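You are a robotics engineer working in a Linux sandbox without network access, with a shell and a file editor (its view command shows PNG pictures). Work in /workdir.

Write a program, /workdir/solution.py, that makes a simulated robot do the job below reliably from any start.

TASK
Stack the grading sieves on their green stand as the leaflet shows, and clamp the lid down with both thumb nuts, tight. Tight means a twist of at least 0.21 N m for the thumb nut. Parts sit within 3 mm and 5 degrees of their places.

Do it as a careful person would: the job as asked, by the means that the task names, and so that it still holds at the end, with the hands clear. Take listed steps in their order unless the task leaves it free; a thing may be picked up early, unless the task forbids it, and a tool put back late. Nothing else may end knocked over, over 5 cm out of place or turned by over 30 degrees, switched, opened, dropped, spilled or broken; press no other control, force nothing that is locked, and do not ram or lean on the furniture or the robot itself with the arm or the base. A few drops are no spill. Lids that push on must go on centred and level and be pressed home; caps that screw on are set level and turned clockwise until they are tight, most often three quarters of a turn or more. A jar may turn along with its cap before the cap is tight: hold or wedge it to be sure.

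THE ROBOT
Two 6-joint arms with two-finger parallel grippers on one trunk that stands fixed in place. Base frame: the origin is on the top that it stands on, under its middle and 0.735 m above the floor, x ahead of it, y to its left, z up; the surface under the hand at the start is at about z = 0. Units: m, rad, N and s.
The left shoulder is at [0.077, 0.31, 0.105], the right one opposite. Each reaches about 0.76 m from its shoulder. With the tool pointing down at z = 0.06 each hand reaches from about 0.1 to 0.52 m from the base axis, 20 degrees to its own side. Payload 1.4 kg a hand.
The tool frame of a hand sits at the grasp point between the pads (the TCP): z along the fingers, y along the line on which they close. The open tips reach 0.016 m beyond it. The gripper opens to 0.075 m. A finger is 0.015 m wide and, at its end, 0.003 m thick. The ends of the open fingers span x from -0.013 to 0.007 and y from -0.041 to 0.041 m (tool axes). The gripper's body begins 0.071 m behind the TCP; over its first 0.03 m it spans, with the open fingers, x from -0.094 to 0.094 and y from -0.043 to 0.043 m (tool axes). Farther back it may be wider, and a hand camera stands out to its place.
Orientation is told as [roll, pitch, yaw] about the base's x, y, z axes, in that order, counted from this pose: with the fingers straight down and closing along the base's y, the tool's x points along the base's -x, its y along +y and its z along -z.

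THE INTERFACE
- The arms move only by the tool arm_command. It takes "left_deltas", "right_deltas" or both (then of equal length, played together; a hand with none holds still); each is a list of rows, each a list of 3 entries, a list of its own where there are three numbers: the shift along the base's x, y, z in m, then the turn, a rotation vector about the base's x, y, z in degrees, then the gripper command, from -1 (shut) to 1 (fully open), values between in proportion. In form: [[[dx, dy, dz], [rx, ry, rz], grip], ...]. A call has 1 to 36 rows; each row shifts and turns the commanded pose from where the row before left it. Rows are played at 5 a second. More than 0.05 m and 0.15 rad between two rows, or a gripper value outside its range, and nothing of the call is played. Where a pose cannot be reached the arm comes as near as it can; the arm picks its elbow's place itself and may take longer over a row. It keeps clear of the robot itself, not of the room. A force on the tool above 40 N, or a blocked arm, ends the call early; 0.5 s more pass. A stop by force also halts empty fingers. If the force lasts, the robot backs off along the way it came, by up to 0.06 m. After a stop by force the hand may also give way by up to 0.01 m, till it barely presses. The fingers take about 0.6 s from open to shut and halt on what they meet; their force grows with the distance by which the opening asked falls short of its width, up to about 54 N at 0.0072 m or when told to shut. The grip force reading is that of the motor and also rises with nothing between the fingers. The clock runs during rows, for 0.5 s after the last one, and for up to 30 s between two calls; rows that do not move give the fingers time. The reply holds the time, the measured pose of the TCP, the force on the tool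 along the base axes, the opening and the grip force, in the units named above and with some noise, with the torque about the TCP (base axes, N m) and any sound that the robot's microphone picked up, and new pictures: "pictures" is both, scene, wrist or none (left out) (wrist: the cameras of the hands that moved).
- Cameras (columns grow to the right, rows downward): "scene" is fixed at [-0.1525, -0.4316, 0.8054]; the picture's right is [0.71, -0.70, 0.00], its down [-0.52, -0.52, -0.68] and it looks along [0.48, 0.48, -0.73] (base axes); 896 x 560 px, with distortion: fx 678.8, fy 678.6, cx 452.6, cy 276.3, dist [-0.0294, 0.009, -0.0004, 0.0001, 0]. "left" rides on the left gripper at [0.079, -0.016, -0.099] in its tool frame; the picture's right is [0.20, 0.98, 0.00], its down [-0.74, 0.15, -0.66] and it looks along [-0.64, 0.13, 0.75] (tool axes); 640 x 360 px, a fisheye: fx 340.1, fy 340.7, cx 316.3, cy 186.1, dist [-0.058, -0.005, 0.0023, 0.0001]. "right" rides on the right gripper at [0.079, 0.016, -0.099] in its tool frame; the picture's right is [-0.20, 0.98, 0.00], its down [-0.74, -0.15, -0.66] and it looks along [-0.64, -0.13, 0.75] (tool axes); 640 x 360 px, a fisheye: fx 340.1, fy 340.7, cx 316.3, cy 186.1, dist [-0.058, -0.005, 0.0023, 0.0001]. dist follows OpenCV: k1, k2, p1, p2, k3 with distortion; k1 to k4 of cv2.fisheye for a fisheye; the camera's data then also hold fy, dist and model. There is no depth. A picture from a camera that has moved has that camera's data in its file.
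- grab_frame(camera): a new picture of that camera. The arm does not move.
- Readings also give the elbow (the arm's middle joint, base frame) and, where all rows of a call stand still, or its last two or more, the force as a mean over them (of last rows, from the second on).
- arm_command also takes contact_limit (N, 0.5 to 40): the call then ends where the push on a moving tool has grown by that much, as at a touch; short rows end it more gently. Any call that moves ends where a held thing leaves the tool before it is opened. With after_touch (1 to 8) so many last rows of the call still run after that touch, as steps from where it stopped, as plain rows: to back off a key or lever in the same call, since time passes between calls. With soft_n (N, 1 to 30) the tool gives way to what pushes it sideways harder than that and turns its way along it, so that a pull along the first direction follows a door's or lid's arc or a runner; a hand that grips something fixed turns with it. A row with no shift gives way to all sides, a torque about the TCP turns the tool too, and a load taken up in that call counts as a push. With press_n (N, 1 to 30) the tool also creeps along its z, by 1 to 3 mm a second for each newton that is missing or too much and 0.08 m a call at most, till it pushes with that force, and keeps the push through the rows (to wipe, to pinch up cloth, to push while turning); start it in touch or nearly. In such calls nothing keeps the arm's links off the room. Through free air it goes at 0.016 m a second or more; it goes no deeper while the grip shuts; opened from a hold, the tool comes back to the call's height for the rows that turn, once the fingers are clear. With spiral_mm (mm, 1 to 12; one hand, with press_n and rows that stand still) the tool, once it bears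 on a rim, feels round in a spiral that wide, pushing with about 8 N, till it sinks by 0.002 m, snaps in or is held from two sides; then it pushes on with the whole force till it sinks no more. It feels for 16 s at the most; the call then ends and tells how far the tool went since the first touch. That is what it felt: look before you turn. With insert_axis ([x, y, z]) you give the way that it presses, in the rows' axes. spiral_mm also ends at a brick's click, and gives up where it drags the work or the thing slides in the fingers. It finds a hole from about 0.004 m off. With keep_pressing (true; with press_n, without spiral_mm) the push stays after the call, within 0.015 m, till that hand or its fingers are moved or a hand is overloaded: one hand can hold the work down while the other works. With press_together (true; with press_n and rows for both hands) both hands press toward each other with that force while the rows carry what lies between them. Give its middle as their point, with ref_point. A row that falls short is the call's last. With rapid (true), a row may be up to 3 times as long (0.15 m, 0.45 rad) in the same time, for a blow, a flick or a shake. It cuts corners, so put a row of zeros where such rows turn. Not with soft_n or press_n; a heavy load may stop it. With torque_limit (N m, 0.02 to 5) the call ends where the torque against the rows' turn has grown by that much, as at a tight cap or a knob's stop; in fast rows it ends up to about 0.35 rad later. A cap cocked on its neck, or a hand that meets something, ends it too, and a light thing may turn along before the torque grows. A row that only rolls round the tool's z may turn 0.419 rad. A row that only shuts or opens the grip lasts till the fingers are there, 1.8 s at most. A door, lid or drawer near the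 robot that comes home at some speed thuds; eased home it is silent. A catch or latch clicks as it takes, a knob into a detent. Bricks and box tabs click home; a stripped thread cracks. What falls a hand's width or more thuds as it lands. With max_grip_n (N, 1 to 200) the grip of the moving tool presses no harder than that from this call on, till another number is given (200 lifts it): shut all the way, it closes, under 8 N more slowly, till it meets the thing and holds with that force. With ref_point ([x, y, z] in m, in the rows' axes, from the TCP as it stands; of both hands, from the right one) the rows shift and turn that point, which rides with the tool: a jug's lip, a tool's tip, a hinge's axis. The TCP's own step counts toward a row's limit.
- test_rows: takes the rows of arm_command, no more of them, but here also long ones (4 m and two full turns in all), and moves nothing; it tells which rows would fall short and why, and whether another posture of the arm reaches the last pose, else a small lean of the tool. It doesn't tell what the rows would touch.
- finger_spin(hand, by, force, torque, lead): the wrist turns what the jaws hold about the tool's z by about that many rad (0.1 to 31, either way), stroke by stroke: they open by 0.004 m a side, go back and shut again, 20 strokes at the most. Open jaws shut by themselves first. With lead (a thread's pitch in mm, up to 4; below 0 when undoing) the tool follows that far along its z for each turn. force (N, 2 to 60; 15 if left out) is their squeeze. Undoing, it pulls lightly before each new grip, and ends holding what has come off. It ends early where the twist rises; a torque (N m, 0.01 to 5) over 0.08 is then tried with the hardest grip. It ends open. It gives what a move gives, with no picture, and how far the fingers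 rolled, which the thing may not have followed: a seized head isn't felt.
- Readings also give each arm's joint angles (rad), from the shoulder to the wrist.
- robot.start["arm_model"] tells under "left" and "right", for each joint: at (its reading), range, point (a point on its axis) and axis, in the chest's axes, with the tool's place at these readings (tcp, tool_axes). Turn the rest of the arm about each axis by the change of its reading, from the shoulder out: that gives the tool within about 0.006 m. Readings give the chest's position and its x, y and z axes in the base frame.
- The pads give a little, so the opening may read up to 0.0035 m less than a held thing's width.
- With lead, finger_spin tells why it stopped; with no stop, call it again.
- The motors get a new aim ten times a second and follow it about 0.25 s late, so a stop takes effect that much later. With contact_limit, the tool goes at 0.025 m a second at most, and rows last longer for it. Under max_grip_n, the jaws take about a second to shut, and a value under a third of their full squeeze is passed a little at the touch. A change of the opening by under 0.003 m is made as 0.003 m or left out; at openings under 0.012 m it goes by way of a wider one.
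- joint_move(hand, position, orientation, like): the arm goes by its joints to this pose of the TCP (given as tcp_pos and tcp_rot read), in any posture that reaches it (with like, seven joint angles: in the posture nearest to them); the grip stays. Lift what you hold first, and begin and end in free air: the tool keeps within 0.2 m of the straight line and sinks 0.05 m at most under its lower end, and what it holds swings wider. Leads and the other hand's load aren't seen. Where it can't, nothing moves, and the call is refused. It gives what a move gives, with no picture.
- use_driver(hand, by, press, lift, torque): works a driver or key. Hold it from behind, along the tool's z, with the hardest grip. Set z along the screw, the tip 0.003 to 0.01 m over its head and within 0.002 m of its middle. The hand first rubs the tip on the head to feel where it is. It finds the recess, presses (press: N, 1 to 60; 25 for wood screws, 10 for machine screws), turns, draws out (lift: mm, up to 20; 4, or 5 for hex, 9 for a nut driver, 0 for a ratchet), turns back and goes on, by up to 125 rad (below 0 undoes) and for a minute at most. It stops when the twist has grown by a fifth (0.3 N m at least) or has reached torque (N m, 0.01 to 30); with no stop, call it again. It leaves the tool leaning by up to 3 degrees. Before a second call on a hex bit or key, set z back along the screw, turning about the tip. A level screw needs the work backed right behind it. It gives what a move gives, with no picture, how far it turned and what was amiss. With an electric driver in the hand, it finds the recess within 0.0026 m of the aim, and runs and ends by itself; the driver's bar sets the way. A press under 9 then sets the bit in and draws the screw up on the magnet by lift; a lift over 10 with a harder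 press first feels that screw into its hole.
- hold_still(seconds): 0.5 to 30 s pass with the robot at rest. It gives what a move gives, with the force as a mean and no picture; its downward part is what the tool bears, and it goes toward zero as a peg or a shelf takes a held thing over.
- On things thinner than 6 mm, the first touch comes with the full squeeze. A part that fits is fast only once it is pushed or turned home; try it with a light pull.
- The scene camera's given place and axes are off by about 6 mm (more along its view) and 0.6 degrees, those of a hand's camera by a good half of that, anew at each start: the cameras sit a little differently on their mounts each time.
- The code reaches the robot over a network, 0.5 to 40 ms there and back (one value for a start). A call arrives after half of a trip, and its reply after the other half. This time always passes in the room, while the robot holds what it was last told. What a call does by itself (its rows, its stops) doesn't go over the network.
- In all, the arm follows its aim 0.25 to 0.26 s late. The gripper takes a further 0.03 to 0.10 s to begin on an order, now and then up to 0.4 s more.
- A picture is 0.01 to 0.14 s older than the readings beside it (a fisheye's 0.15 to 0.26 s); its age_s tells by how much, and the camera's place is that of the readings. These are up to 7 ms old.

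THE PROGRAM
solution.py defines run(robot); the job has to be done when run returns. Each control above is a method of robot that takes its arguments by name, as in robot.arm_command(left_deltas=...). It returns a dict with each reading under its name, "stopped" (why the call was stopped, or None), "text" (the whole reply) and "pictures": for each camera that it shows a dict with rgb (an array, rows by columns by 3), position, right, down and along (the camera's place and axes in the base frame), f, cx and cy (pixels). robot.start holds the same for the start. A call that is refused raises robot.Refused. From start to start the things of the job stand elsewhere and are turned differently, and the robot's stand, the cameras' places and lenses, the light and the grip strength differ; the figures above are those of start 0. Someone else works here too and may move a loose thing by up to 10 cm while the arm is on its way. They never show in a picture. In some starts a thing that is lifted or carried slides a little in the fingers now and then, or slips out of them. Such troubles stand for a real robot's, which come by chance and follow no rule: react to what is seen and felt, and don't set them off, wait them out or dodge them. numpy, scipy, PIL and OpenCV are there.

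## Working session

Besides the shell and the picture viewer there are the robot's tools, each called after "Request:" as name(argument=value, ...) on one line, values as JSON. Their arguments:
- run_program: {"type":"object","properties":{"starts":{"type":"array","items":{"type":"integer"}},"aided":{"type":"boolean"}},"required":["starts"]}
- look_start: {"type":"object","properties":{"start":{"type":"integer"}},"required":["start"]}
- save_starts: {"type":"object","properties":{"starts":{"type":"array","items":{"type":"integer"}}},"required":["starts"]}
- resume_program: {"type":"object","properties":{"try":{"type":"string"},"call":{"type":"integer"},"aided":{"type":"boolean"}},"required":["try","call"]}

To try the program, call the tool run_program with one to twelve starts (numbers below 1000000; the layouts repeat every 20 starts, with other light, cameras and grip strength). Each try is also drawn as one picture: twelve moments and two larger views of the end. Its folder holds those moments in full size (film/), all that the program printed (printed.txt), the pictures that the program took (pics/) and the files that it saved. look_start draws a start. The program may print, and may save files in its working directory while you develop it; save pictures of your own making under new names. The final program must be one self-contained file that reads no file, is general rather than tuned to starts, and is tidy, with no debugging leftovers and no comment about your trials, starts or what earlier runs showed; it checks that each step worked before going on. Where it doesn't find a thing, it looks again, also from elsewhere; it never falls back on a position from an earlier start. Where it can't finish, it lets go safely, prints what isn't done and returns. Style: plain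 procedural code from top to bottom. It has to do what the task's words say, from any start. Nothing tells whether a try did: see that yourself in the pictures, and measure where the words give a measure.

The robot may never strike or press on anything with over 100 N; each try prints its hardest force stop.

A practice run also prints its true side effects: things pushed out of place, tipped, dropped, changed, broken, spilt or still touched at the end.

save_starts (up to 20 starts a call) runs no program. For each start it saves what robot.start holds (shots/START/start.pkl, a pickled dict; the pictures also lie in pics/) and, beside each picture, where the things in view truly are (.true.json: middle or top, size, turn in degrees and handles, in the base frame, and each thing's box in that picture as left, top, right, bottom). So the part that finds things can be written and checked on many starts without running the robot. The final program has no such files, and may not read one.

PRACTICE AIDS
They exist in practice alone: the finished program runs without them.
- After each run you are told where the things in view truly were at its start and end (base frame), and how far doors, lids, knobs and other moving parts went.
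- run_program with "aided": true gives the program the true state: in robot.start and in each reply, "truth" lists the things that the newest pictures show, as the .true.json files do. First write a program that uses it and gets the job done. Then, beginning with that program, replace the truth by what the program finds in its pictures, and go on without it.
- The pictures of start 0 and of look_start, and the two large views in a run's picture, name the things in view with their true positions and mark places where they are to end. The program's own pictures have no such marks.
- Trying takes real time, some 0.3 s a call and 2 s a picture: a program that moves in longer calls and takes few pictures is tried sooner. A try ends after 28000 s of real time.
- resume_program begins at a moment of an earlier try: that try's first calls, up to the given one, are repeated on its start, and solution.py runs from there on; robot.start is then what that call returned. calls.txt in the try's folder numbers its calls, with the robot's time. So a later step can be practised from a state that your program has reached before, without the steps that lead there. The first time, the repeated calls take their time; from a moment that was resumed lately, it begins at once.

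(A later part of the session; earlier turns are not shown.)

View /workdir/runs/002_start1/pics/000_scene.png

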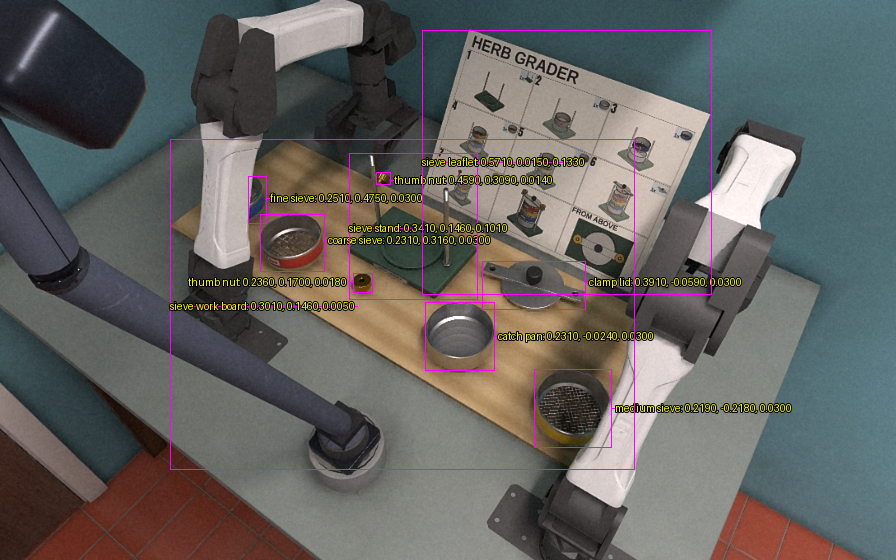

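```bash
cd /workdir; cat > tab.py <<'E'
import json,pickle,numpy as np
for s in range(20):
    T={}
    for c in ['scene','left','right']:
        for t in json.load(open(f'shots/{s}/pics/000_{c}.true.json'))['things']:
            T[(t['name'],tuple(t['centre']))]=t
    d=pickle.load(open(f'shots/{s}/start.pkl','rb'))
    print('start',s,'L',d['left_tcp_pos'],'R',d['right_tcp_pos'],'scene',d['pictures']['scene']['position'],d['pictures']['scene']['along'],d['pictures']['scene']['f'])
    for k in sorted(T):
        t=T[k]; print('   %-18s'%t['name'],t['centre'],t['size'],'yaw',t['yaw'],'tilt',t['tilt'],t['foot_top_z'],{a:b for a,b in t.items() if a not in('name','centre','size','yaw','tilt','foot_top_z','box')} or '')
E
python3 tab.py
python3 -c "
from PIL import Image
for k in range(0,20,4):
    im=Image.new('RGB',(1792,1120))
    for i in range(4): im.paste(Image.open(f'shots/{k+i}/pics/000_scene.png'),((i%2)*896,(i//2)*560))
    im.save(f'pics/m{k}.png')
"
```

```text
start 0 L [0.2736, 0.4595, 0.1103] R [0.3987, -0.2965, 0.1254] scene [-0.1525 -0.4316  0.8054] [ 0.4778  0.4826 -0.734 ] 678.8
   catch pan          [0.281, -0.074, 0.03] [0.101, 0.101, 0.042] yaw -90.0 tilt 0 [0.009, 0.051] 
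   clamp lid          [0.441, -0.109, 0.03] [0.166, 0.101, 0.041] yaw -78.0 tilt 0 [0.009, 0.05] 
   coarse sieve       [0.281, 0.266, 0.03] [0.101, 0.101, 0.042] yaw -90.0 tilt 0 [0.009, 0.051] 
   fine sieve         [0.303, 0.426, 0.03] [0.101, 0.101, 0.042] yaw 32.0 tilt 0 [0.009, 0.051] 
   medium sieve       [0.337, -0.286, 0.03] [0.101, 0.101, 0.042] yaw 20.0 tilt 0 [0.009, 0.051] 
   sieve leaflet      [0.626, 0.029, 0.133] [0.42, 0.193, 0.265] yaw -89.0 tilt 0 [0.0, 0.265] 
   sieve stand        [0.391, 0.096, 0.101] [0.18, 0.125, 0.184] yaw -90.0 tilt 0 [0.009, 0.194] 
   sieve work board   [0.351, 0.096, 0.005] [0.8, 0.3, 0.009] yaw -90.0 tilt 0 [0.0, 0.009] 
   thumb nut          [0.389, 0.248, 0.018] [0.03, 0.03, 0.018] yaw -149.0 tilt 0 [0.009, 0.027] 
   thumb nut          [0.488, 0.386, 0.018] [0.03, 0.03, 0.018] yaw 18.0 tilt 0 [0.009, 0.027] 
start 1 L [0.3966, 0.2967, 0.1095] R [0.398, -0.2965, 0.118] scene [-0.2355 -0.3281  0.8319] [ 0.5265  0.3701 -0.7654] 647.8
   catch pan          [0.231, -0.024, 0.03] [0.101, 0.101, 0.042] yaw -90.0 tilt 0 [0.009, 0.051] 
   clamp lid          [0.391, -0.059, 0.03] [0.166, 0.101, 0.041] yaw -78.0 tilt 0 [0.009, 0.05] 
   coarse sieve       [0.231, 0.316, 0.03] [0.101, 0.101, 0.042] yaw -90.0 tilt 0 [0.009, 0.051] 
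   fine sieve         [0.251, 0.475, 0.03] [0.101, 0.101, 0.042] yaw 134.0 tilt 0 [0.009, 0.051] 
   medium sieve       [0.219, -0.218, 0.03] [0.101, 0.101, 0.042] yaw 130.0 tilt 0 [0.009, 0.051] 
   sieve leaflet      [0.571, 0.015, 0.133] [0.42, 0.193, 0.265] yaw -90.0 tilt 0 [0.0, 0.265] 
   sieve stand        [0.341, 0.146, 0.101] [0.18, 0.125, 0.184] yaw -90.0 tilt 0 [0.009, 0.194] 
   sieve work board   [0.301, 0.146, 0.005] [0.8, 0.3, 0.009] yaw -90.0 tilt 0 [0.0, 0.009] 
   thumb nut          [0.236, 0.17, 0.018] [0.03, 0.03, 0.018] yaw -46.0 tilt 0 [0.009, 0.027] 
   thumb nut          [0.459, 0.309, 0.014] [0.03, 0.03, 0.018] yaw 84.0 tilt 52 [-0.006, 0.033] 
start 2 L [0.3972, 0.2963, 0.1103] R [0.3976, -0.297, 0.1178] scene [-0.72   -0.895   1.1089] [ 0.6235  0.5198 -0.584 ] 732.5
   catch pan          [0.231, -0.124, 0.03] [0.101, 0.101, 0.042] yaw -90.0 tilt 0 [0.009, 0.051] 
   clamp lid          [0.391, -0.159, 0.03] [0.166, 0.101, 0.041] yaw -78.0 tilt 0 [0.009, 0.05] 
   coarse sieve       [0.231, 0.216, 0.03] [0.101, 0.101, 0.042] yaw -90.0 tilt 0 [0.009, 0.051] 
   fine sieve         [0.348, 0.376, 0.03] [0.101, 0.101, 0.042] yaw -95.0 tilt 0 [0.009, 0.051] 
   medium sieve       [0.24, -0.263, 0.03] [0.101, 0.101, 0.042] yaw 142.0 tilt 0 [0.009, 0.051] 
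   sieve leaflet      [0.571, -0.107, 0.133] [0.42, 0.193, 0.265] yaw -89.0 tilt 0 [0.0, 0.265] 
   sieve stand        [0.341, 0.046, 0.101] [0.18, 0.125, 0.184] yaw -90.0 tilt 0 [0.009, 0.194] 
   sieve work board   [0.301, 0.046, 0.005] [0.8, 0.3, 0.009] yaw -90.0 tilt 0 [0.0, 0.009] 
   thumb nut          [0.23, 0.132, 0.018] [0.03, 0.03, 0.018] yaw -145.0 tilt 0 [0.009, 0.027] 
   thumb nut          [0.491, 0.232, 0.009] [0.03, 0.03, 0.018] yaw -175.0 tilt 0 [0.0, 0.018] 
start 3 L [0.2137, 0.5153, 0.1336] R [0.3978, -0.2964, 0.1183] scene [-0.035  -0.4315  0.9166] [ 0.3063  0.5496 -0.7773] 690.5
   catch pan          [0.231, 0.026, 0.03] [0.101, 0.101, 0.042] yaw -90.0 tilt 0 [0.009, 0.051] 
   clamp lid          [0.36, -0.058, 0.03] [0.166, 0.101, 0.041] yaw 89.0 tilt 0 [0.009, 0.05] 
   coarse sieve       [0.231, 0.366, 0.03] [0.101, 0.101, 0.042] yaw -90.0 tilt 0 [0.009, 0.051] 
   fine sieve         [0.381, 0.522, 0.03] [0.101, 0.101, 0.042] yaw 115.0 tilt 0 [0.009, 0.051] 
   medium sieve       [0.241, -0.105, 0.03] [0.101, 0.101, 0.042] yaw 95.0 tilt 0 [0.009, 0.051] 
   sieve stand        [0.341, 0.196, 0.101] [0.18, 0.125, 0.184] yaw -90.0 tilt 0 [0.009, 0.194] 
   sieve work board   [0.301, 0.196, 0.005] [0.8, 0.3, 0.009] yaw -90.0 tilt 0 [0.0, 0.009] 
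   thumb nut          [0.239, 0.485, 0.018] [0.03, 0.03, 0.018] yaw -177.0 tilt 0 [0.009, 0.027] 
   thumb nut          [0.425, 0.365, 0.018] [0.03, 0.03, 0.018] yaw 148.0 tilt 0 [0.009, 0.027] 
start 4 L [0.2263, 0.5068, 0.1268] R [0.3977, -0.2961, 0.1166] scene [0.0333 0.0256 1.1248] [ 0.1917 -0.0059 -0.9814] 732.5
   catch pan          [0.231, 0.026, 0.03] [0.101, 0.101, 0.042] yaw -90.0 tilt 0 [0.009, 0.051] 
   clamp lid          [0.391, -0.009, 0.03] [0.166, 0.101, 0.041] yaw -78.0 tilt 0 [0.009, 0.05] 
   coarse sieve       [0.231, 0.366, 0.03] [0.101, 0.101, 0.042] yaw -90.0 tilt 0 [0.009, 0.051] 
   fine sieve         [0.324, 0.563, 0.03] [0.101, 0.101, 0.042] yaw 55.0 tilt 0 [0.009, 0.051] 
   medium sieve       [0.257, -0.203, 0.03] [0.101, 0.101, 0.042] yaw 117.0 tilt 0 [0.009, 0.051] 
   sieve leaflet      [0.57, 0.048, 0.133] [0.42, 0.193, 0.265] yaw -90.0 tilt 0 [0.0, 0.265] 
   sieve stand        [0.341, 0.196, 0.101] [0.18, 0.125, 0.184] yaw -90.0 tilt 0 [0.009, 0.194] 
   sieve work board   [0.301, 0.196, 0.005] [0.8, 0.3, 0.009] yaw -90.0 tilt 0 [0.0, 0.009] 
   thumb nut          [0.384, 0.324, 0.018] [0.03, 0.03, 0.018] yaw -34.0 tilt 0 [0.009, 0.027] 
   thumb nut          [0.439, 0.486, 0.018] [0.03, 0.03, 0.018] yaw 94.0 tilt 0 [0.009, 0.027] 
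start 5 L [0.3985, 0.2963, 0.1107] R [0.3948, -0.2969, 0.1206] scene [-0.2823 -0.3756  0.8143] [ 0.5634  0.4214 -0.7106] 711.5
   catch pan          [0.231, -0.024, 0.03] [0.101, 0.101, 0.042] yaw -90.0 tilt 0 [0.009, 0.051] 
   clamp lid          [0.391, -0.059, 0.03] [0.166, 0.101, 0.041] yaw -78.0 tilt 0 [0.009, 0.05] 
   coarse sieve       [0.231, 0.316, 0.03] [0.101, 0.101, 0.042] yaw -90.0 tilt 0 [0.009, 0.051] 
   fine sieve         [0.387, 0.463, 0.03] [0.101, 0.101, 0.042] yaw -170.0 tilt 0 [0.009, 0.051] 
   medium sieve       [0.21, -0.208, 0.03] [0.101, 0.101, 0.042] yaw 111.0 tilt 0 [0.009, 0.051] 
   sieve leaflet      [0.574, 0.03, 0.133] [0.42, 0.193, 0.265] yaw -91.0 tilt 0 [0.0, 0.265] 
   sieve stand        [0.341, 0.146, 0.101] [0.18, 0.125, 0.184] yaw -90.0 tilt 0 [0.009, 0.194] 
   sieve work board   [0.301, 0.146, 0.005] [0.8, 0.3, 0.009] yaw -90.0 tilt 0 [0.0, 0.009] 
   thumb nut          [0.342, 0.347, 0.018] [0.03, 0.03, 0.018] yaw -168.0 tilt 0 [0.009, 0.027] 
   thumb nut          [0.435, 0.198, 0.018] [0.03, 0.03, 0.018] yaw 103.0 tilt 0 [0.009, 0.027] 
start 6 L [0.2726, 0.4637, 0.1079] R [0.3974, -0.2965, 0.1171] scene [0.0202 0.2251 1.0218] [ 0.3128 -0.2455 -0.9175] 732.5
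   catch pan          [0.287, -0.092, 0.03] [0.101, 0.101, 0.042] yaw 74.0 tilt 0 [0.009, 0.051] 
   clamp lid          [0.441, -0.109, 0.03] [0.166, 0.101, 0.041] yaw -78.0 tilt 0 [0.009, 0.05] 
   coarse sieve       [0.324, 0.253, 0.03] [0.101, 0.101, 0.042] yaw -89.0 tilt 0 [0.009, 0.051] 
   fine sieve         [0.341, 0.42, 0.03] [0.101, 0.101, 0.042] yaw 40.0 tilt 0 [0.009, 0.051] 
   medium sieve       [0.287, -0.261, 0.03] [0.101, 0.101, 0.042] yaw 64.0 tilt 0 [0.009, 0.051] 
   sieve leaflet      [0.625, -0.032, 0.133] [0.42, 0.193, 0.265] yaw -91.0 tilt 0 [0.0, 0.265] 
   sieve stand        [0.391, 0.096, 0.101] [0.18, 0.125, 0.184] yaw -90.0 tilt 0 [0.009, 0.194] 
   sieve work board   [0.351, 0.096, 0.005] [0.8, 0.3, 0.009] yaw -90.0 tilt 0 [0.0, 0.009] 
   thumb nut          [0.453, 0.373, 0.018] [0.03, 0.03, 0.018] yaw 72.0 tilt 0 [0.009, 0.027] 
   thumb nut          [0.556, 0.266, 0.009] [0.03, 0.03, 0.018] yaw 62.0 tilt 0 [0.0, 0.018] 
start 7 L [0.3978, 0.2967, 0.1102] R [0.3977, -0.2963, 0.1184] scene [ 0.051  -0.1751  1.0287] [ 0.2626  0.143  -0.9543] 517.8
   catch pan          [0.305, -0.083, 0.03] [0.101, 0.101, 0.042] yaw 88.0 tilt 0 [0.009, 0.051] 
   clamp lid          [0.441, -0.109, 0.03] [0.166, 0.101, 0.041] yaw -78.0 tilt 0 [0.009, 0.05] 
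   coarse sieve       [0.317, 0.292, 0.03] [0.101, 0.101, 0.042] yaw -65.0 tilt 0 [0.009, 0.051] 
   fine sieve         [0.382, 0.432, 0.03] [0.101, 0.101, 0.042] yaw 178.0 tilt 0 [0.009, 0.051] 
   medium sieve       [0.262, -0.253, 0.03] [0.101, 0.101, 0.042] yaw 156.0 tilt 0 [0.009, 0.051] 
   sieve leaflet      [0.621, -0.008, 0.133] [0.42, 0.193, 0.265] yaw -89.0 tilt 0 [0.0, 0.265] 
   sieve stand        [0.391, 0.096, 0.101] [0.18, 0.125, 0.184] yaw -90.0 tilt 0 [0.009, 0.194] 
   sieve work board   [0.351, 0.096, 0.005] [0.8, 0.3, 0.009] yaw -90.0 tilt 0 [0.0, 0.009] 
   thumb nut          [0.294, 0.121, 0.018] [0.03, 0.03, 0.018] yaw -29.0 tilt 0 [0.009, 0.027] 
   thumb nut          [0.509, 0.239, 0.013] [0.03, 0.03, 0.018] yaw 118.0 tilt 52 [-0.009, 0.036] 
start 8 L [0.2569, 0.4797, 0.0957] R [0.3976, -0.2966, 0.1239] scene [-0.221  -0.3501  0.8549] [ 0.5099  0.4319 -0.744 ] 654.1
   catch pan          [0.236, -0.057, 0.03] [0.101, 0.101, 0.042] yaw -76.0 tilt 0 [0.009, 0.051] 
   clamp lid          [0.391, -0.059, 0.03] [0.166, 0.101, 0.041] yaw -78.0 tilt 0 [0.009, 0.05] 
   coarse sieve       [0.231, 0.316, 0.03] [0.101, 0.101, 0.042] yaw -90.0 tilt 0 [0.009, 0.051] 
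   fine sieve         [0.338, 0.513, 0.03] [0.101, 0.101, 0.042] yaw -154.0 tilt 0 [0.009, 0.051] 
   medium sieve       [0.298, -0.253, 0.03] [0.101, 0.101, 0.042] yaw 52.0 tilt 0 [0.009, 0.051] 
   sieve leaflet      [0.569, 0.046, 0.133] [0.42, 0.193, 0.265] yaw -89.0 tilt 0 [0.0, 0.265] 
   sieve stand        [0.341, 0.146, 0.101] [0.18, 0.125, 0.184] yaw -90.0 tilt 0 [0.009, 0.194] 
   sieve work board   [0.301, 0.146, 0.005] [0.8, 0.3, 0.009] yaw -90.0 tilt 0 [0.0, 0.009] 
   thumb nut          [0.429, 0.375, 0.018] [0.03, 0.03, 0.018] yaw -8.0 tilt 0 [0.009, 0.027] 
   thumb nut          [0.495, 0.291, 0.009] [0.03, 0.03, 0.018] yaw -93.0 tilt 0 [0.0, 0.018] 
start 9 L [0.396, 0.297, 0.1104] R [0.3967, -0.2969, 0.1185] scene [-0.1871 -0.6121  0.648 ] [ 0.5153  0.6231 -0.5884] 659.0
   catch pan          [0.245, -0.137, 0.03] [0.101, 0.101, 0.042] yaw 170.0 tilt 0 [0.009, 0.051] 
   clamp lid          [0.391, -0.159, 0.03] [0.166, 0.101, 0.041] yaw -78.0 tilt 0 [0.009, 0.05] 
   coarse sieve       [0.274, 0.208, 0.03] [0.101, 0.101, 0.042] yaw 2.0 tilt 0 [0.009, 0.051] 
   fine sieve         [0.256, 0.41, 0.03] [0.101, 0.101, 0.042] yaw -31.0 tilt 0 [0.009, 0.051] 
   medium sieve       [0.269, -0.329, 0.03] [0.101, 0.101, 0.042] yaw 86.0 tilt 0 [0.009, 0.051] 
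   sieve leaflet      [0.566, -0.074, 0.133] [0.42, 0.193, 0.265] yaw -90.0 tilt 0 [0.0, 0.265] 
   sieve stand        [0.341, 0.046, 0.101] [0.18, 0.125, 0.184] yaw -90.0 tilt 0 [0.009, 0.194] 
   sieve work board   [0.301, 0.046, 0.005] [0.8, 0.3, 0.009] yaw -90.0 tilt 0 [0.0, 0.009] 
   thumb nut          [0.412, 0.297, 0.018] [0.03, 0.03, 0.018] yaw 96.0 tilt 0 [0.009, 0.027] 
   thumb nut          [0.459, 0.231, 0.013] [0.03, 0.03, 0.018] yaw -23.0 tilt 50 [-0.007, 0.033] 
start 10 L [0.3972, 0.2965, 0.1099] R [0.397, -0.2965, 0.118] scene [-0.0795 -0.4157  0.8468] [ 0.4363  0.4455 -0.7817] 690.6
   catch pan          [0.281, -0.074, 0.03] [0.101, 0.101, 0.042] yaw -90.0 tilt 0 [0.009, 0.051] 
   clamp lid          [0.441, -0.109, 0.03] [0.166, 0.101, 0.041] yaw -78.0 tilt 0 [0.009, 0.05] 
   coarse sieve       [0.281, 0.266, 0.03] [0.101, 0.101, 0.042] yaw -90.0 tilt 0 [0.009, 0.051] 
   fine sieve         [0.413, 0.415, 0.03] [0.101, 0.101, 0.042] yaw -88.0 tilt 0 [0.009, 0.051] 
   medium sieve       [0.286, -0.203, 0.03] [0.101, 0.101, 0.042] yaw -74.0 tilt 0 [0.009, 0.051] 
   sieve leaflet      [0.617, -0.04, 0.133] [0.42, 0.193, 0.265] yaw -90.0 tilt 0 [0.0, 0.265] 
   sieve stand        [0.391, 0.096, 0.101] [0.18, 0.125, 0.184] yaw -90.0 tilt 0 [0.009, 0.194] 
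   sieve work board   [0.351, 0.096, 0.005] [0.8, 0.3, 0.009] yaw -90.0 tilt 0 [0.0, 0.009] 
   thumb nut          [0.405, 0.308, 0.018] [0.03, 0.03, 0.018] yaw 83.0 tilt 0 [0.009, 0.027] 
   thumb nut          [0.41, 0.217, 0.018] [0.03, 0.03, 0.018] yaw -13.0 tilt 0 [0.009, 0.027] 
start 11 L [0.3968, 0.2967, 0.11] R [0.3979, -0.2963, 0.118] scene [-0.2052 -0.3637  0.8475] [ 0.4857  0.4342 -0.7587] 695.9
   catch pan          [0.244, -0.027, 0.03] [0.101, 0.101, 0.042] yaw 85.0 tilt 0 [0.009, 0.051] 
   clamp lid          [0.391, -0.059, 0.03] [0.166, 0.101, 0.041] yaw -78.0 tilt 0 [0.009, 0.05] 
   coarse sieve       [0.231, 0.316, 0.03] [0.101, 0.101, 0.042] yaw -90.0 tilt 0 [0.009, 0.051] 
   fine sieve         [0.443, 0.373, 0.03] [0.101, 0.101, 0.042] yaw -96.0 tilt 0 [0.009, 0.051] 
   medium sieve       [0.263, -0.223, 0.03] [0.101, 0.101, 0.042] yaw -174.0 tilt 0 [0.009, 0.051] 
   sieve leaflet      [0.573, 0.044, 0.133] [0.42, 0.193, 0.265] yaw -90.0 tilt 0 [0.0, 0.265] 
   sieve stand        [0.341, 0.146, 0.101] [0.18, 0.125, 0.184] yaw -90.0 tilt 0 [0.009, 0.194] 
   sieve work board   [0.301, 0.146, 0.005] [0.8, 0.3, 0.009] yaw -90.0 tilt 0 [0.0, 0.009] 
   thumb nut          [0.313, 0.306, 0.018] [0.03, 0.03, 0.018] yaw -169.0 tilt 0 [0.009, 0.027] 
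   thumb nut          [0.386, 0.28, 0.018] [0.03, 0.03, 0.018] yaw -5.0 tilt 0 [0.009, 0.027] 
start 12 L [0.2237, 0.5087, 0.1244] R [0.3975, -0.297, 0.1178] scene [-0.1815 -0.4411  0.8426] [ 0.4648  0.5322 -0.7077] 694.3
   catch pan          [0.231, 0.026, 0.03] [0.101, 0.101, 0.042] yaw -90.0 tilt 0 [0.009, 0.051] 
   clamp lid          [0.391, -0.009, 0.03] [0.166, 0.101, 0.041] yaw -78.0 tilt 0 [0.009, 0.05] 
   coarse sieve       [0.229, 0.466, 0.03] [0.101, 0.101, 0.042] yaw 75.0 tilt 0 [0.009, 0.051] 
   fine sieve         [0.404, 0.519, 0.03] [0.101, 0.101, 0.042] yaw 138.0 tilt 0 [0.009, 0.051] 
   medium sieve       [0.269, -0.202, 0.03] [0.101, 0.101, 0.042] yaw -63.0 tilt 0 [0.009, 0.051] 
   sieve leaflet      [0.573, 0.075, 0.133] [0.42, 0.193, 0.265] yaw -91.0 tilt 0 [0.0, 0.265] 
   sieve stand        [0.341, 0.196, 0.101] [0.18, 0.125, 0.184] yaw -90.0 tilt 0 [0.009, 0.194] 
   sieve work board   [0.301, 0.196, 0.005] [0.8, 0.3, 0.009] yaw -90.0 tilt 0 [0.0, 0.009] 
   thumb nut          [0.358, 0.394, 0.018] [0.03, 0.03, 0.018] yaw 2.0 tilt 0 [0.009, 0.027] 
   thumb nut          [0.461, 0.355, 0.01] [0.03, 0.03, 0.018] yaw 28.0 tilt 9 [-0.002, 0.023] 
start 13 L [0.3038, 0.2974, 0.1466] R [0.3983, -0.2972, 0.1179] scene [-0.0694 -0.3471  0.9185] [ 0.4237  0.4109 -0.8073] 605.3
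   catch pan          [0.281, 0.026, 0.03] [0.101, 0.101, 0.042] yaw -90.0 tilt 0 [0.009, 0.051] 
   clamp lid          [0.441, -0.009, 0.03] [0.166, 0.101, 0.041] yaw -78.0 tilt 0 [0.009, 0.05] 
   coarse sieve       [0.347, 0.354, 0.03] [0.101, 0.101, 0.042] yaw -88.0 tilt 0 [0.009, 0.051] 
   fine sieve         [0.41, 0.505, 0.03] [0.101, 0.101, 0.042] yaw 101.0 tilt 0 [0.009, 0.051] 
   medium sieve       [0.289, -0.17, 0.03] [0.101, 0.101, 0.042] yaw -122.0 tilt 0 [0.009, 0.051] 
   sieve leaflet      [0.62, -0.002, 0.133] [0.42, 0.193, 0.265] yaw -89.0 tilt 0 [0.0, 0.265] 
   sieve stand        [0.391, 0.196, 0.101] [0.18, 0.125, 0.184] yaw -90.0 tilt 0 [0.009, 0.194] 
   sieve work board   [0.351, 0.196, 0.005] [0.8, 0.3, 0.009] yaw -90.0 tilt 0 [0.0, 0.009] 
   thumb nut          [0.294, 0.124, 0.018] [0.03, 0.03, 0.018] yaw -121.0 tilt 0 [0.009, 0.027] 
   thumb nut          [0.518, 0.359, 0.015] [0.03, 0.03, 0.018] yaw -91.0 tilt 90 [-0.005, 0.035] 
start 14 L [0.396, 0.2966, 0.11] R [0.3972, -0.2972, 0.1184] scene [-0.0779  0.0052  0.6388] [ 0.6617  0.042  -0.7486] 384.9
   catch pan          [0.281, -0.074, 0.03] [0.101, 0.101, 0.042] yaw -90.0 tilt 0 [0.009, 0.051] 
   clamp lid          [0.441, -0.109, 0.03] [0.166, 0.101, 0.041] yaw -78.0 tilt 0 [0.009, 0.05] 
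   coarse sieve       [0.281, 0.266, 0.03] [0.101, 0.101, 0.042] yaw -90.0 tilt 0 [0.009, 0.051] 
   fine sieve         [0.366, 0.436, 0.03] [0.101, 0.101, 0.042] yaw -30.0 tilt 0 [0.009, 0.051] 
   medium sieve       [0.266, -0.246, 0.03] [0.101, 0.101, 0.042] yaw -107.0 tilt 0 [0.009, 0.051] 
   sieve leaflet      [0.616, -0.024, 0.133] [0.42, 0.193, 0.265] yaw -90.0 tilt 0 [0.0, 0.265] 
   sieve stand        [0.391, 0.096, 0.101] [0.18, 0.125, 0.184] yaw -90.0 tilt 0 [0.009, 0.194] 
   sieve work board   [0.351, 0.096, 0.005] [0.8, 0.3, 0.009] yaw -90.0 tilt 0 [0.0, 0.009] 
   thumb nut          [0.366, 0.333, 0.018] [0.03, 0.03, 0.018] yaw 51.0 tilt 0 [0.009, 0.027] 
   thumb nut          [0.497, 0.266, 0.018] [0.03, 0.03, 0.018] yaw 80.0 tilt 0 [0.009, 0.027] 
start 15 L [0.2454, 0.4908, 0.1084] R [0.3977, -0.2964, 0.117] scene [-0.0597 -0.3629  0.9528] [ 0.3319  0.408  -0.8505] 625.3
   catch pan          [0.231, -0.024, 0.03] [0.101, 0.101, 0.042] yaw -90.0 tilt 0 [0.009, 0.051] 
   clamp lid          [0.391, -0.059, 0.03] [0.166, 0.101, 0.041] yaw -78.0 tilt 0 [0.009, 0.05] 
   coarse sieve       [0.233, 0.332, 0.03] [0.101, 0.101, 0.042] yaw 120.0 tilt 0 [0.009, 0.051] 
   fine sieve         [0.396, 0.502, 0.03] [0.101, 0.101, 0.042] yaw 169.0 tilt 0 [0.009, 0.051] 
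   medium sieve       [0.236, -0.2, 0.03] [0.101, 0.101, 0.042] yaw 171.0 tilt 0 [0.009, 0.051] 
   sieve leaflet      [0.574, 0.021, 0.133] [0.42, 0.193, 0.265] yaw -91.0 tilt 0 [0.0, 0.265] 
   sieve stand        [0.341, 0.146, 0.101] [0.18, 0.125, 0.184] yaw -90.0 tilt 0 [0.009, 0.194] 
   sieve work board   [0.301, 0.146, 0.005] [0.8, 0.3, 0.009] yaw -90.0 tilt 0 [0.0, 0.009] 
   thumb nut          [0.247, 0.438, 0.018] [0.03, 0.03, 0.018] yaw 172.0 tilt 0 [0.009, 0.027] 
   thumb nut          [0.376, 0.301, 0.018] [0.03, 0.03, 0.018] yaw -90.0 tilt 0 [0.009, 0.027] 
start 16 L [0.2463, 0.4908, 0.1083] R [0.3975, -0.2968, 0.1172] scene [ 0.0883 -0.3721  0.9318] [ 0.2767  0.4867 -0.8286] 626.2
   catch pan          [0.281, -0.024, 0.03] [0.101, 0.101, 0.042] yaw -90.0 tilt 0 [0.009, 0.051] 
   clamp lid          [0.441, -0.059, 0.03] [0.166, 0.101, 0.041] yaw -78.0 tilt 0 [0.009, 0.05] 
   coarse sieve       [0.281, 0.316, 0.03] [0.101, 0.101, 0.042] yaw -90.0 tilt 0 [0.009, 0.051] 
   fine sieve         [0.424, 0.472, 0.03] [0.101, 0.101, 0.042] yaw 78.0 tilt 0 [0.009, 0.051] 
   medium sieve       [0.346, -0.164, 0.03] [0.101, 0.101, 0.042] yaw -90.0 tilt 0 [0.009, 0.051] 
   sieve leaflet      [0.624, 0.026, 0.133] [0.42, 0.193, 0.265] yaw -90.0 tilt 0 [0.0, 0.265] 
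   sieve stand        [0.391, 0.146, 0.101] [0.18, 0.125, 0.184] yaw -90.0 tilt 0 [0.009, 0.194] 
   sieve work board   [0.351, 0.146, 0.005] [0.8, 0.3, 0.009] yaw -90.0 tilt 0 [0.0, 0.009] 
   thumb nut          [0.292, 0.471, 0.018] [0.03, 0.03, 0.018] yaw -86.0 tilt 0 [0.009, 0.027] 
   thumb nut          [0.57, 0.314, 0.009] [0.03, 0.03, 0.018] yaw 75.0 tilt 0 [0.0, 0.018] 
start 17 L [0.3971, 0.2966, 0.109] R [0.3972, -0.2967, 0.1168] scene [-0.3952 -0.8199  0.7888] [ 0.5742  0.6329 -0.5194] 732.5
   catch pan          [0.231, -0.124, 0.03] [0.101, 0.101, 0.042] yaw -90.0 tilt 0 [0.009, 0.051] 
   clamp lid          [0.391, -0.159, 0.03] [0.166, 0.101, 0.041] yaw -78.0 tilt 0 [0.009, 0.05] 
   coarse sieve       [0.264, 0.227, 0.03] [0.101, 0.101, 0.042] yaw -122.0 tilt 0 [0.009, 0.051] 
   fine sieve         [0.358, 0.394, 0.03] [0.101, 0.101, 0.042] yaw -84.0 tilt 0 [0.009, 0.051] 
   medium sieve       [0.296, -0.264, 0.03] [0.101, 0.101, 0.042] yaw -90.0 tilt 0 [0.009, 0.051] 
   sieve leaflet      [0.572, -0.084, 0.133] [0.42, 0.193, 0.265] yaw -91.0 tilt 0 [0.0, 0.265] 
   sieve stand        [0.341, 0.046, 0.101] [0.18, 0.125, 0.184] yaw -90.0 tilt 0 [0.009, 0.194] 
   sieve work board   [0.301, 0.046, 0.005] [0.8, 0.3, 0.009] yaw -90.0 tilt 0 [0.0, 0.009] 
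   thumb nut          [0.441, 0.152, 0.018] [0.03, 0.03, 0.018] yaw 93.0 tilt 0 [0.009, 0.027] 
   thumb nut          [0.461, 0.245, 0.01] [0.03, 0.03, 0.018] yaw 48.0 tilt 10 [-0.002, 0.023] 
start 18 L [0.3973, 0.2969, 0.1102] R [0.3975, -0.2968, 0.1187] scene [-0.0229 -0.1274  1.0097] [ 0.2731  0.1118 -0.9555] 529.4
   catch pan          [0.231, -0.124, 0.03] [0.101, 0.101, 0.042] yaw -90.0 tilt 0 [0.009, 0.051] 
   clamp lid          [0.391, -0.159, 0.03] [0.166, 0.101, 0.041] yaw -78.0 tilt 0 [0.009, 0.05] 
   coarse sieve       [0.231, 0.216, 0.03] [0.101, 0.101, 0.042] yaw -90.0 tilt 0 [0.009, 0.051] 
   fine sieve         [0.256, 0.404, 0.03] [0.101, 0.101, 0.042] yaw -165.0 tilt 0 [0.009, 0.051] 
   medium sieve       [0.219, -0.269, 0.03] [0.101, 0.101, 0.042] yaw -165.0 tilt 0 [0.009, 0.051] 
   sieve leaflet      [0.566, -0.074, 0.133] [0.42, 0.193, 0.265] yaw -90.0 tilt 0 [0.0, 0.265] 
   sieve stand        [0.341, 0.046, 0.101] [0.18, 0.125, 0.184] yaw -90.0 tilt 0 [0.009, 0.194] 
   sieve work board   [0.301, 0.046, 0.005] [0.8, 0.3, 0.009] yaw -90.0 tilt 0 [0.0, 0.009] 
   thumb nut          [0.406, 0.378, 0.018] [0.03, 0.03, 0.018] yaw 24.0 tilt 0 [0.009, 0.027] 
   thumb nut          [0.461, 0.218, 0.01] [0.03, 0.03, 0.018] yaw 117.0 tilt 9 [-0.002, 0.023] 
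start 19 L [0.2731, 0.4614, 0.102] R [0.3983, -0.2966, 0.1199] scene [-0.1568 -0.3392  0.8275] [ 0.4868  0.3893 -0.782 ] 608.2
   catch pan          [0.281, -0.074, 0.03] [0.101, 0.101, 0.042] yaw -90.0 tilt 0 [0.009, 0.051] 
   clamp lid          [0.441, -0.109, 0.03] [0.166, 0.101, 0.041] yaw -78.0 tilt 0 [0.009, 0.05] 
   coarse sieve       [0.326, 0.287, 0.03] [0.101, 0.101, 0.042] yaw -128.0 tilt 0 [0.009, 0.051] 
   fine sieve         [0.295, 0.422, 0.03] [0.101, 0.101, 0.042] yaw -92.0 tilt 0 [0.009, 0.051] 
   medium sieve       [0.272, -0.252, 0.03] [0.101, 0.101, 0.042] yaw 20.0 tilt 0 [0.009, 0.051] 
   sieve leaflet      [0.623, -0.015, 0.133] [0.42, 0.193, 0.265] yaw -92.0 tilt 0 [0.0, 0.265] 
   sieve stand        [0.391, 0.096, 0.101] [0.18, 0.125, 0.184] yaw -90.0 tilt 0 [0.009, 0.194] 
   sieve work board   [0.351, 0.096, 0.005] [0.8, 0.3, 0.009] yaw -90.0 tilt 0 [0.0, 0.009] 
   thumb nut          [0.458, 0.238, 0.018] [0.03, 0.03, 0.018] yaw -76.0 tilt 0 [0.009, 0.027] 
   thumb nut          [0.476, 0.38, 0.018] [0.03, 0.03, 0.018] yaw 126.0 tilt 0 [0.009, 0.027] 
```

View /workdir/pics/m0.png

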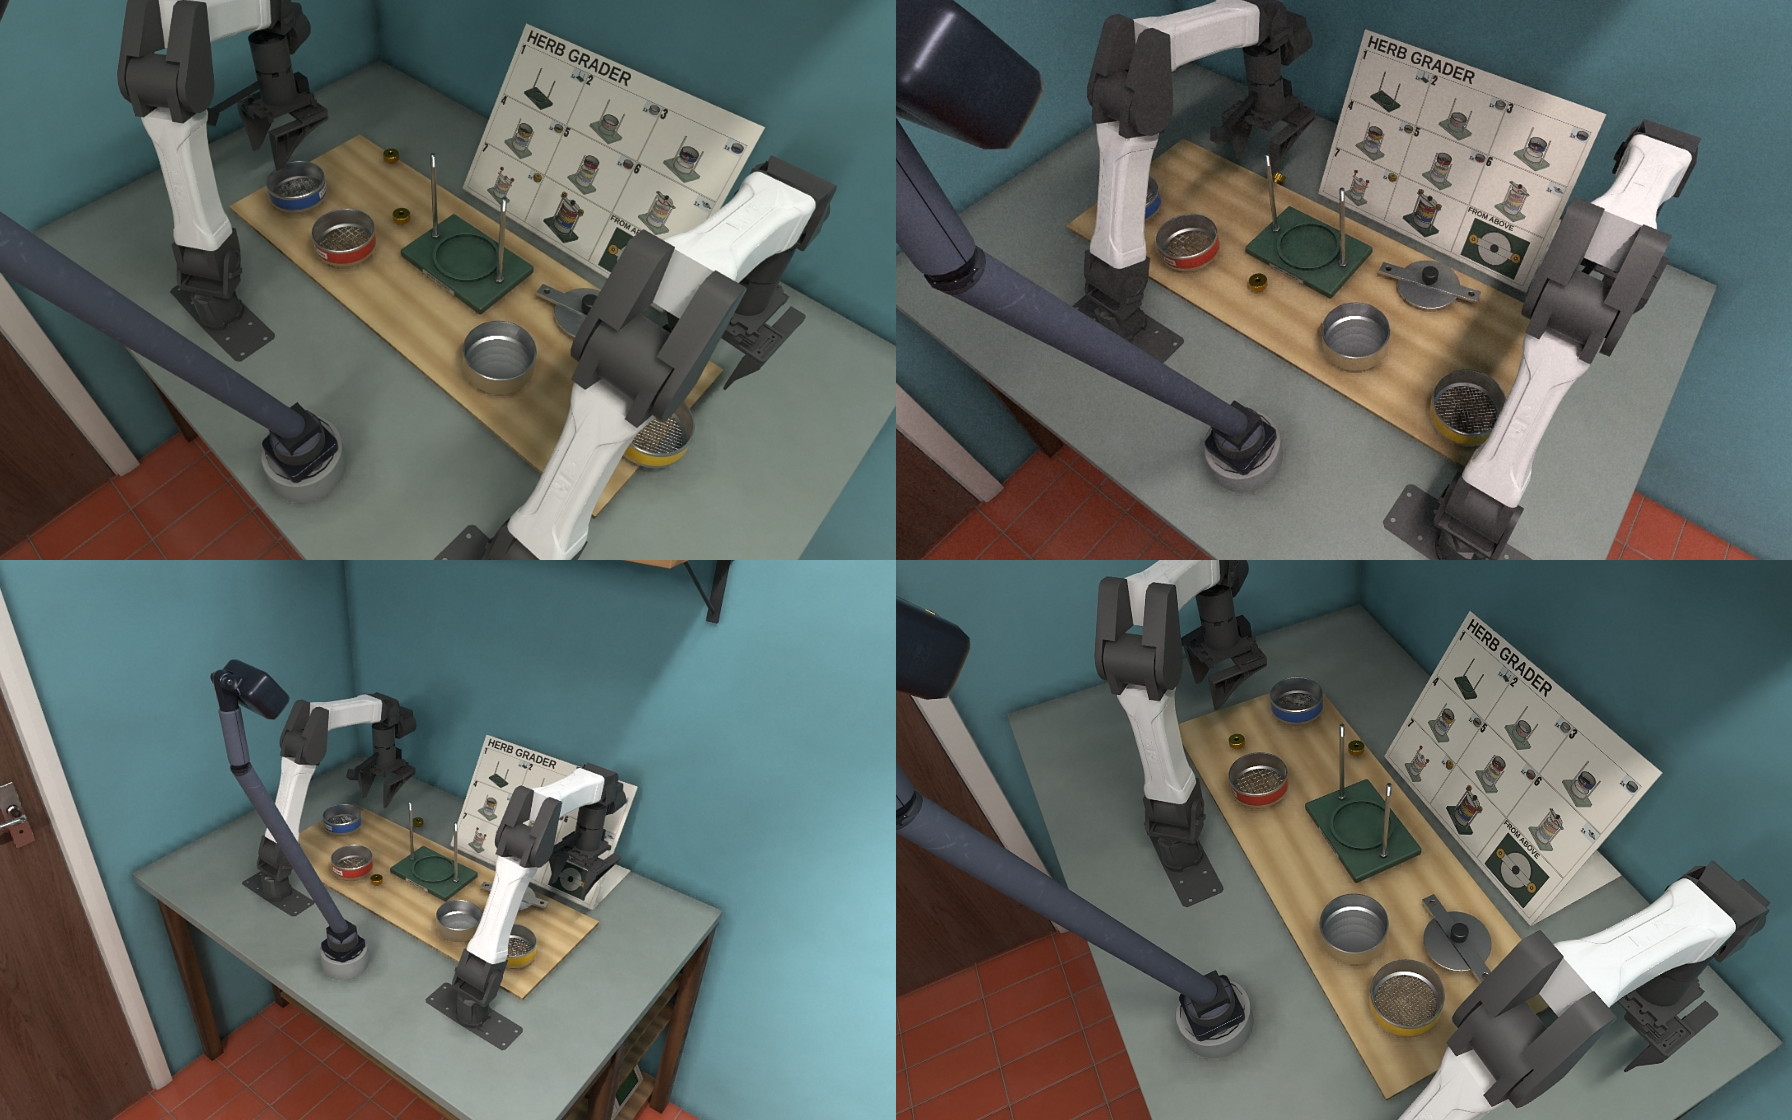

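View /workdir/pics/m4.png

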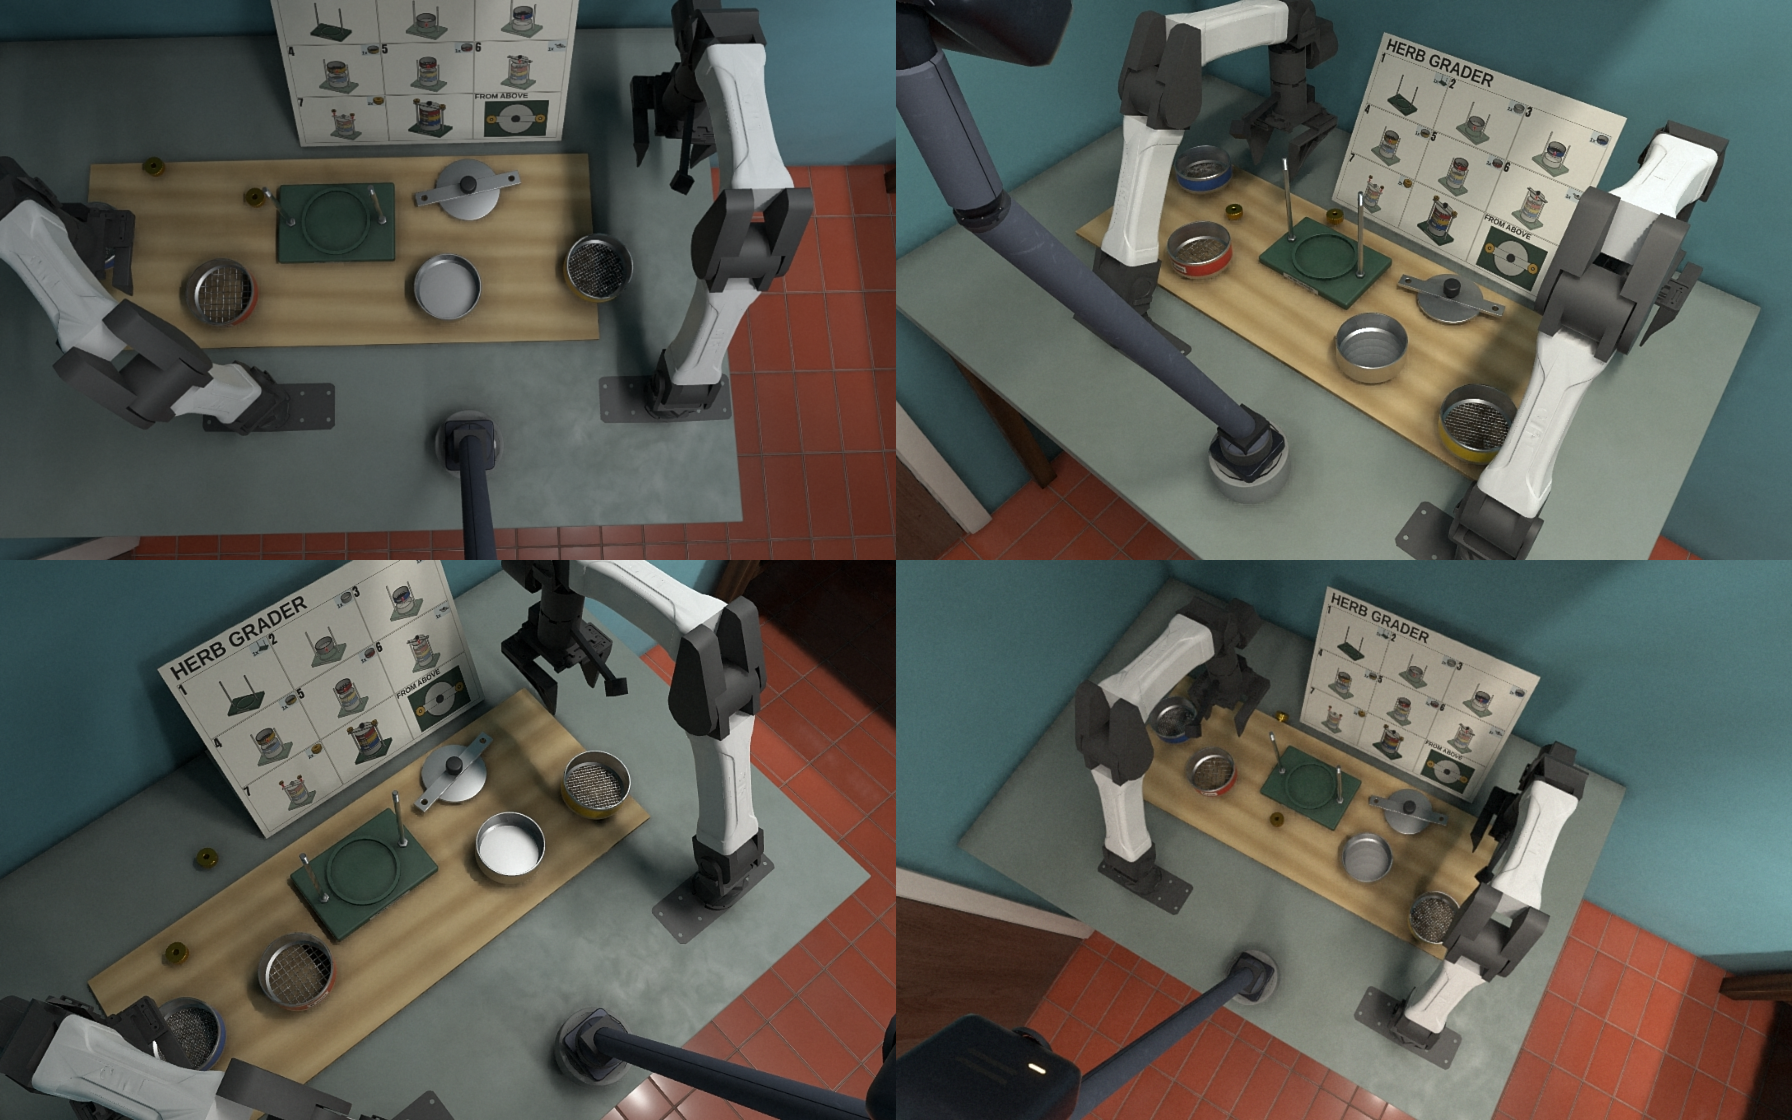

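View /workdir/pics/m12.png

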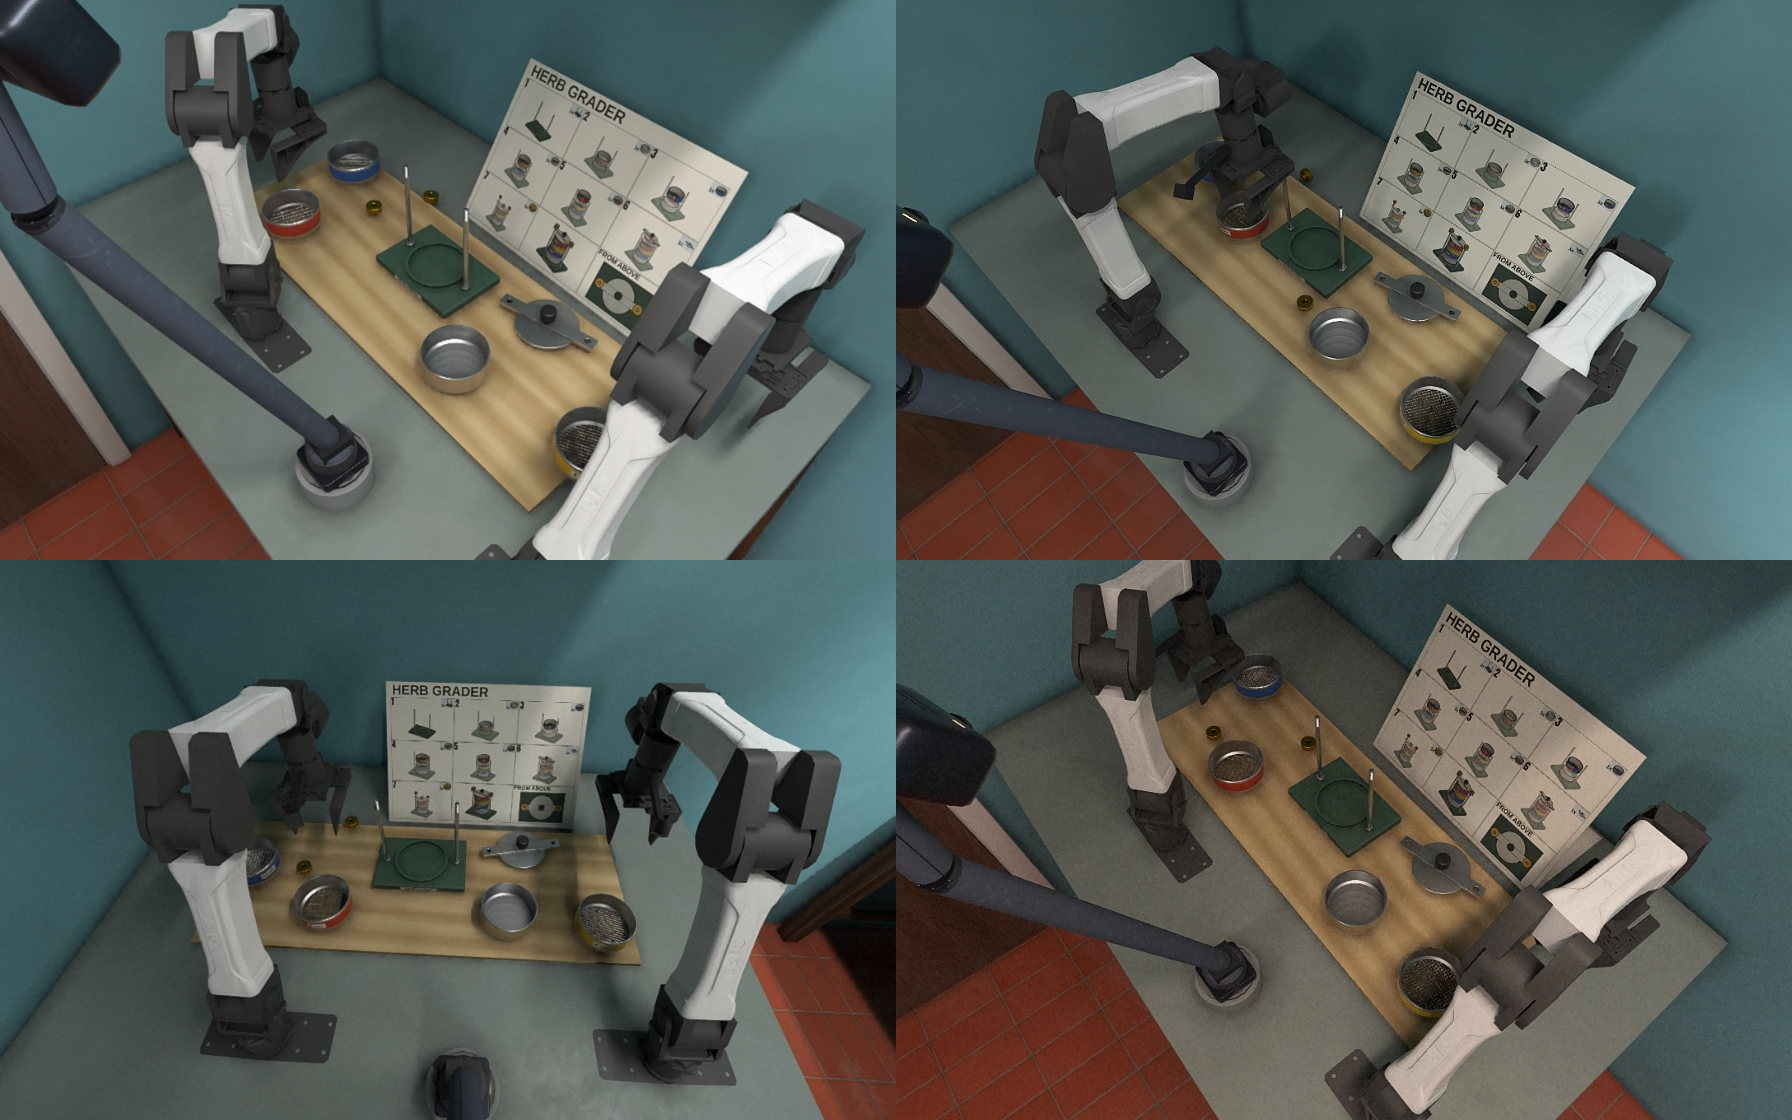

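```bash
cd /workdir; python3 -c "
import cv2,numpy as np
im=cv2.imread('shots/12/pics/000_scene.png')
src=np.float32([[532,58],[748,174],[634,334],[463,225]])
dst=np.float32([[0,0],[1260,0],[1260,900],[0,900]])
cv2.imwrite('pics/leaf.png',cv2.warpPerspective(im,cv2.getPerspectiveTransform(src,dst),(1260,900),flags=cv2.INTER_CUBIC))
"
```

```text
(no output)
```

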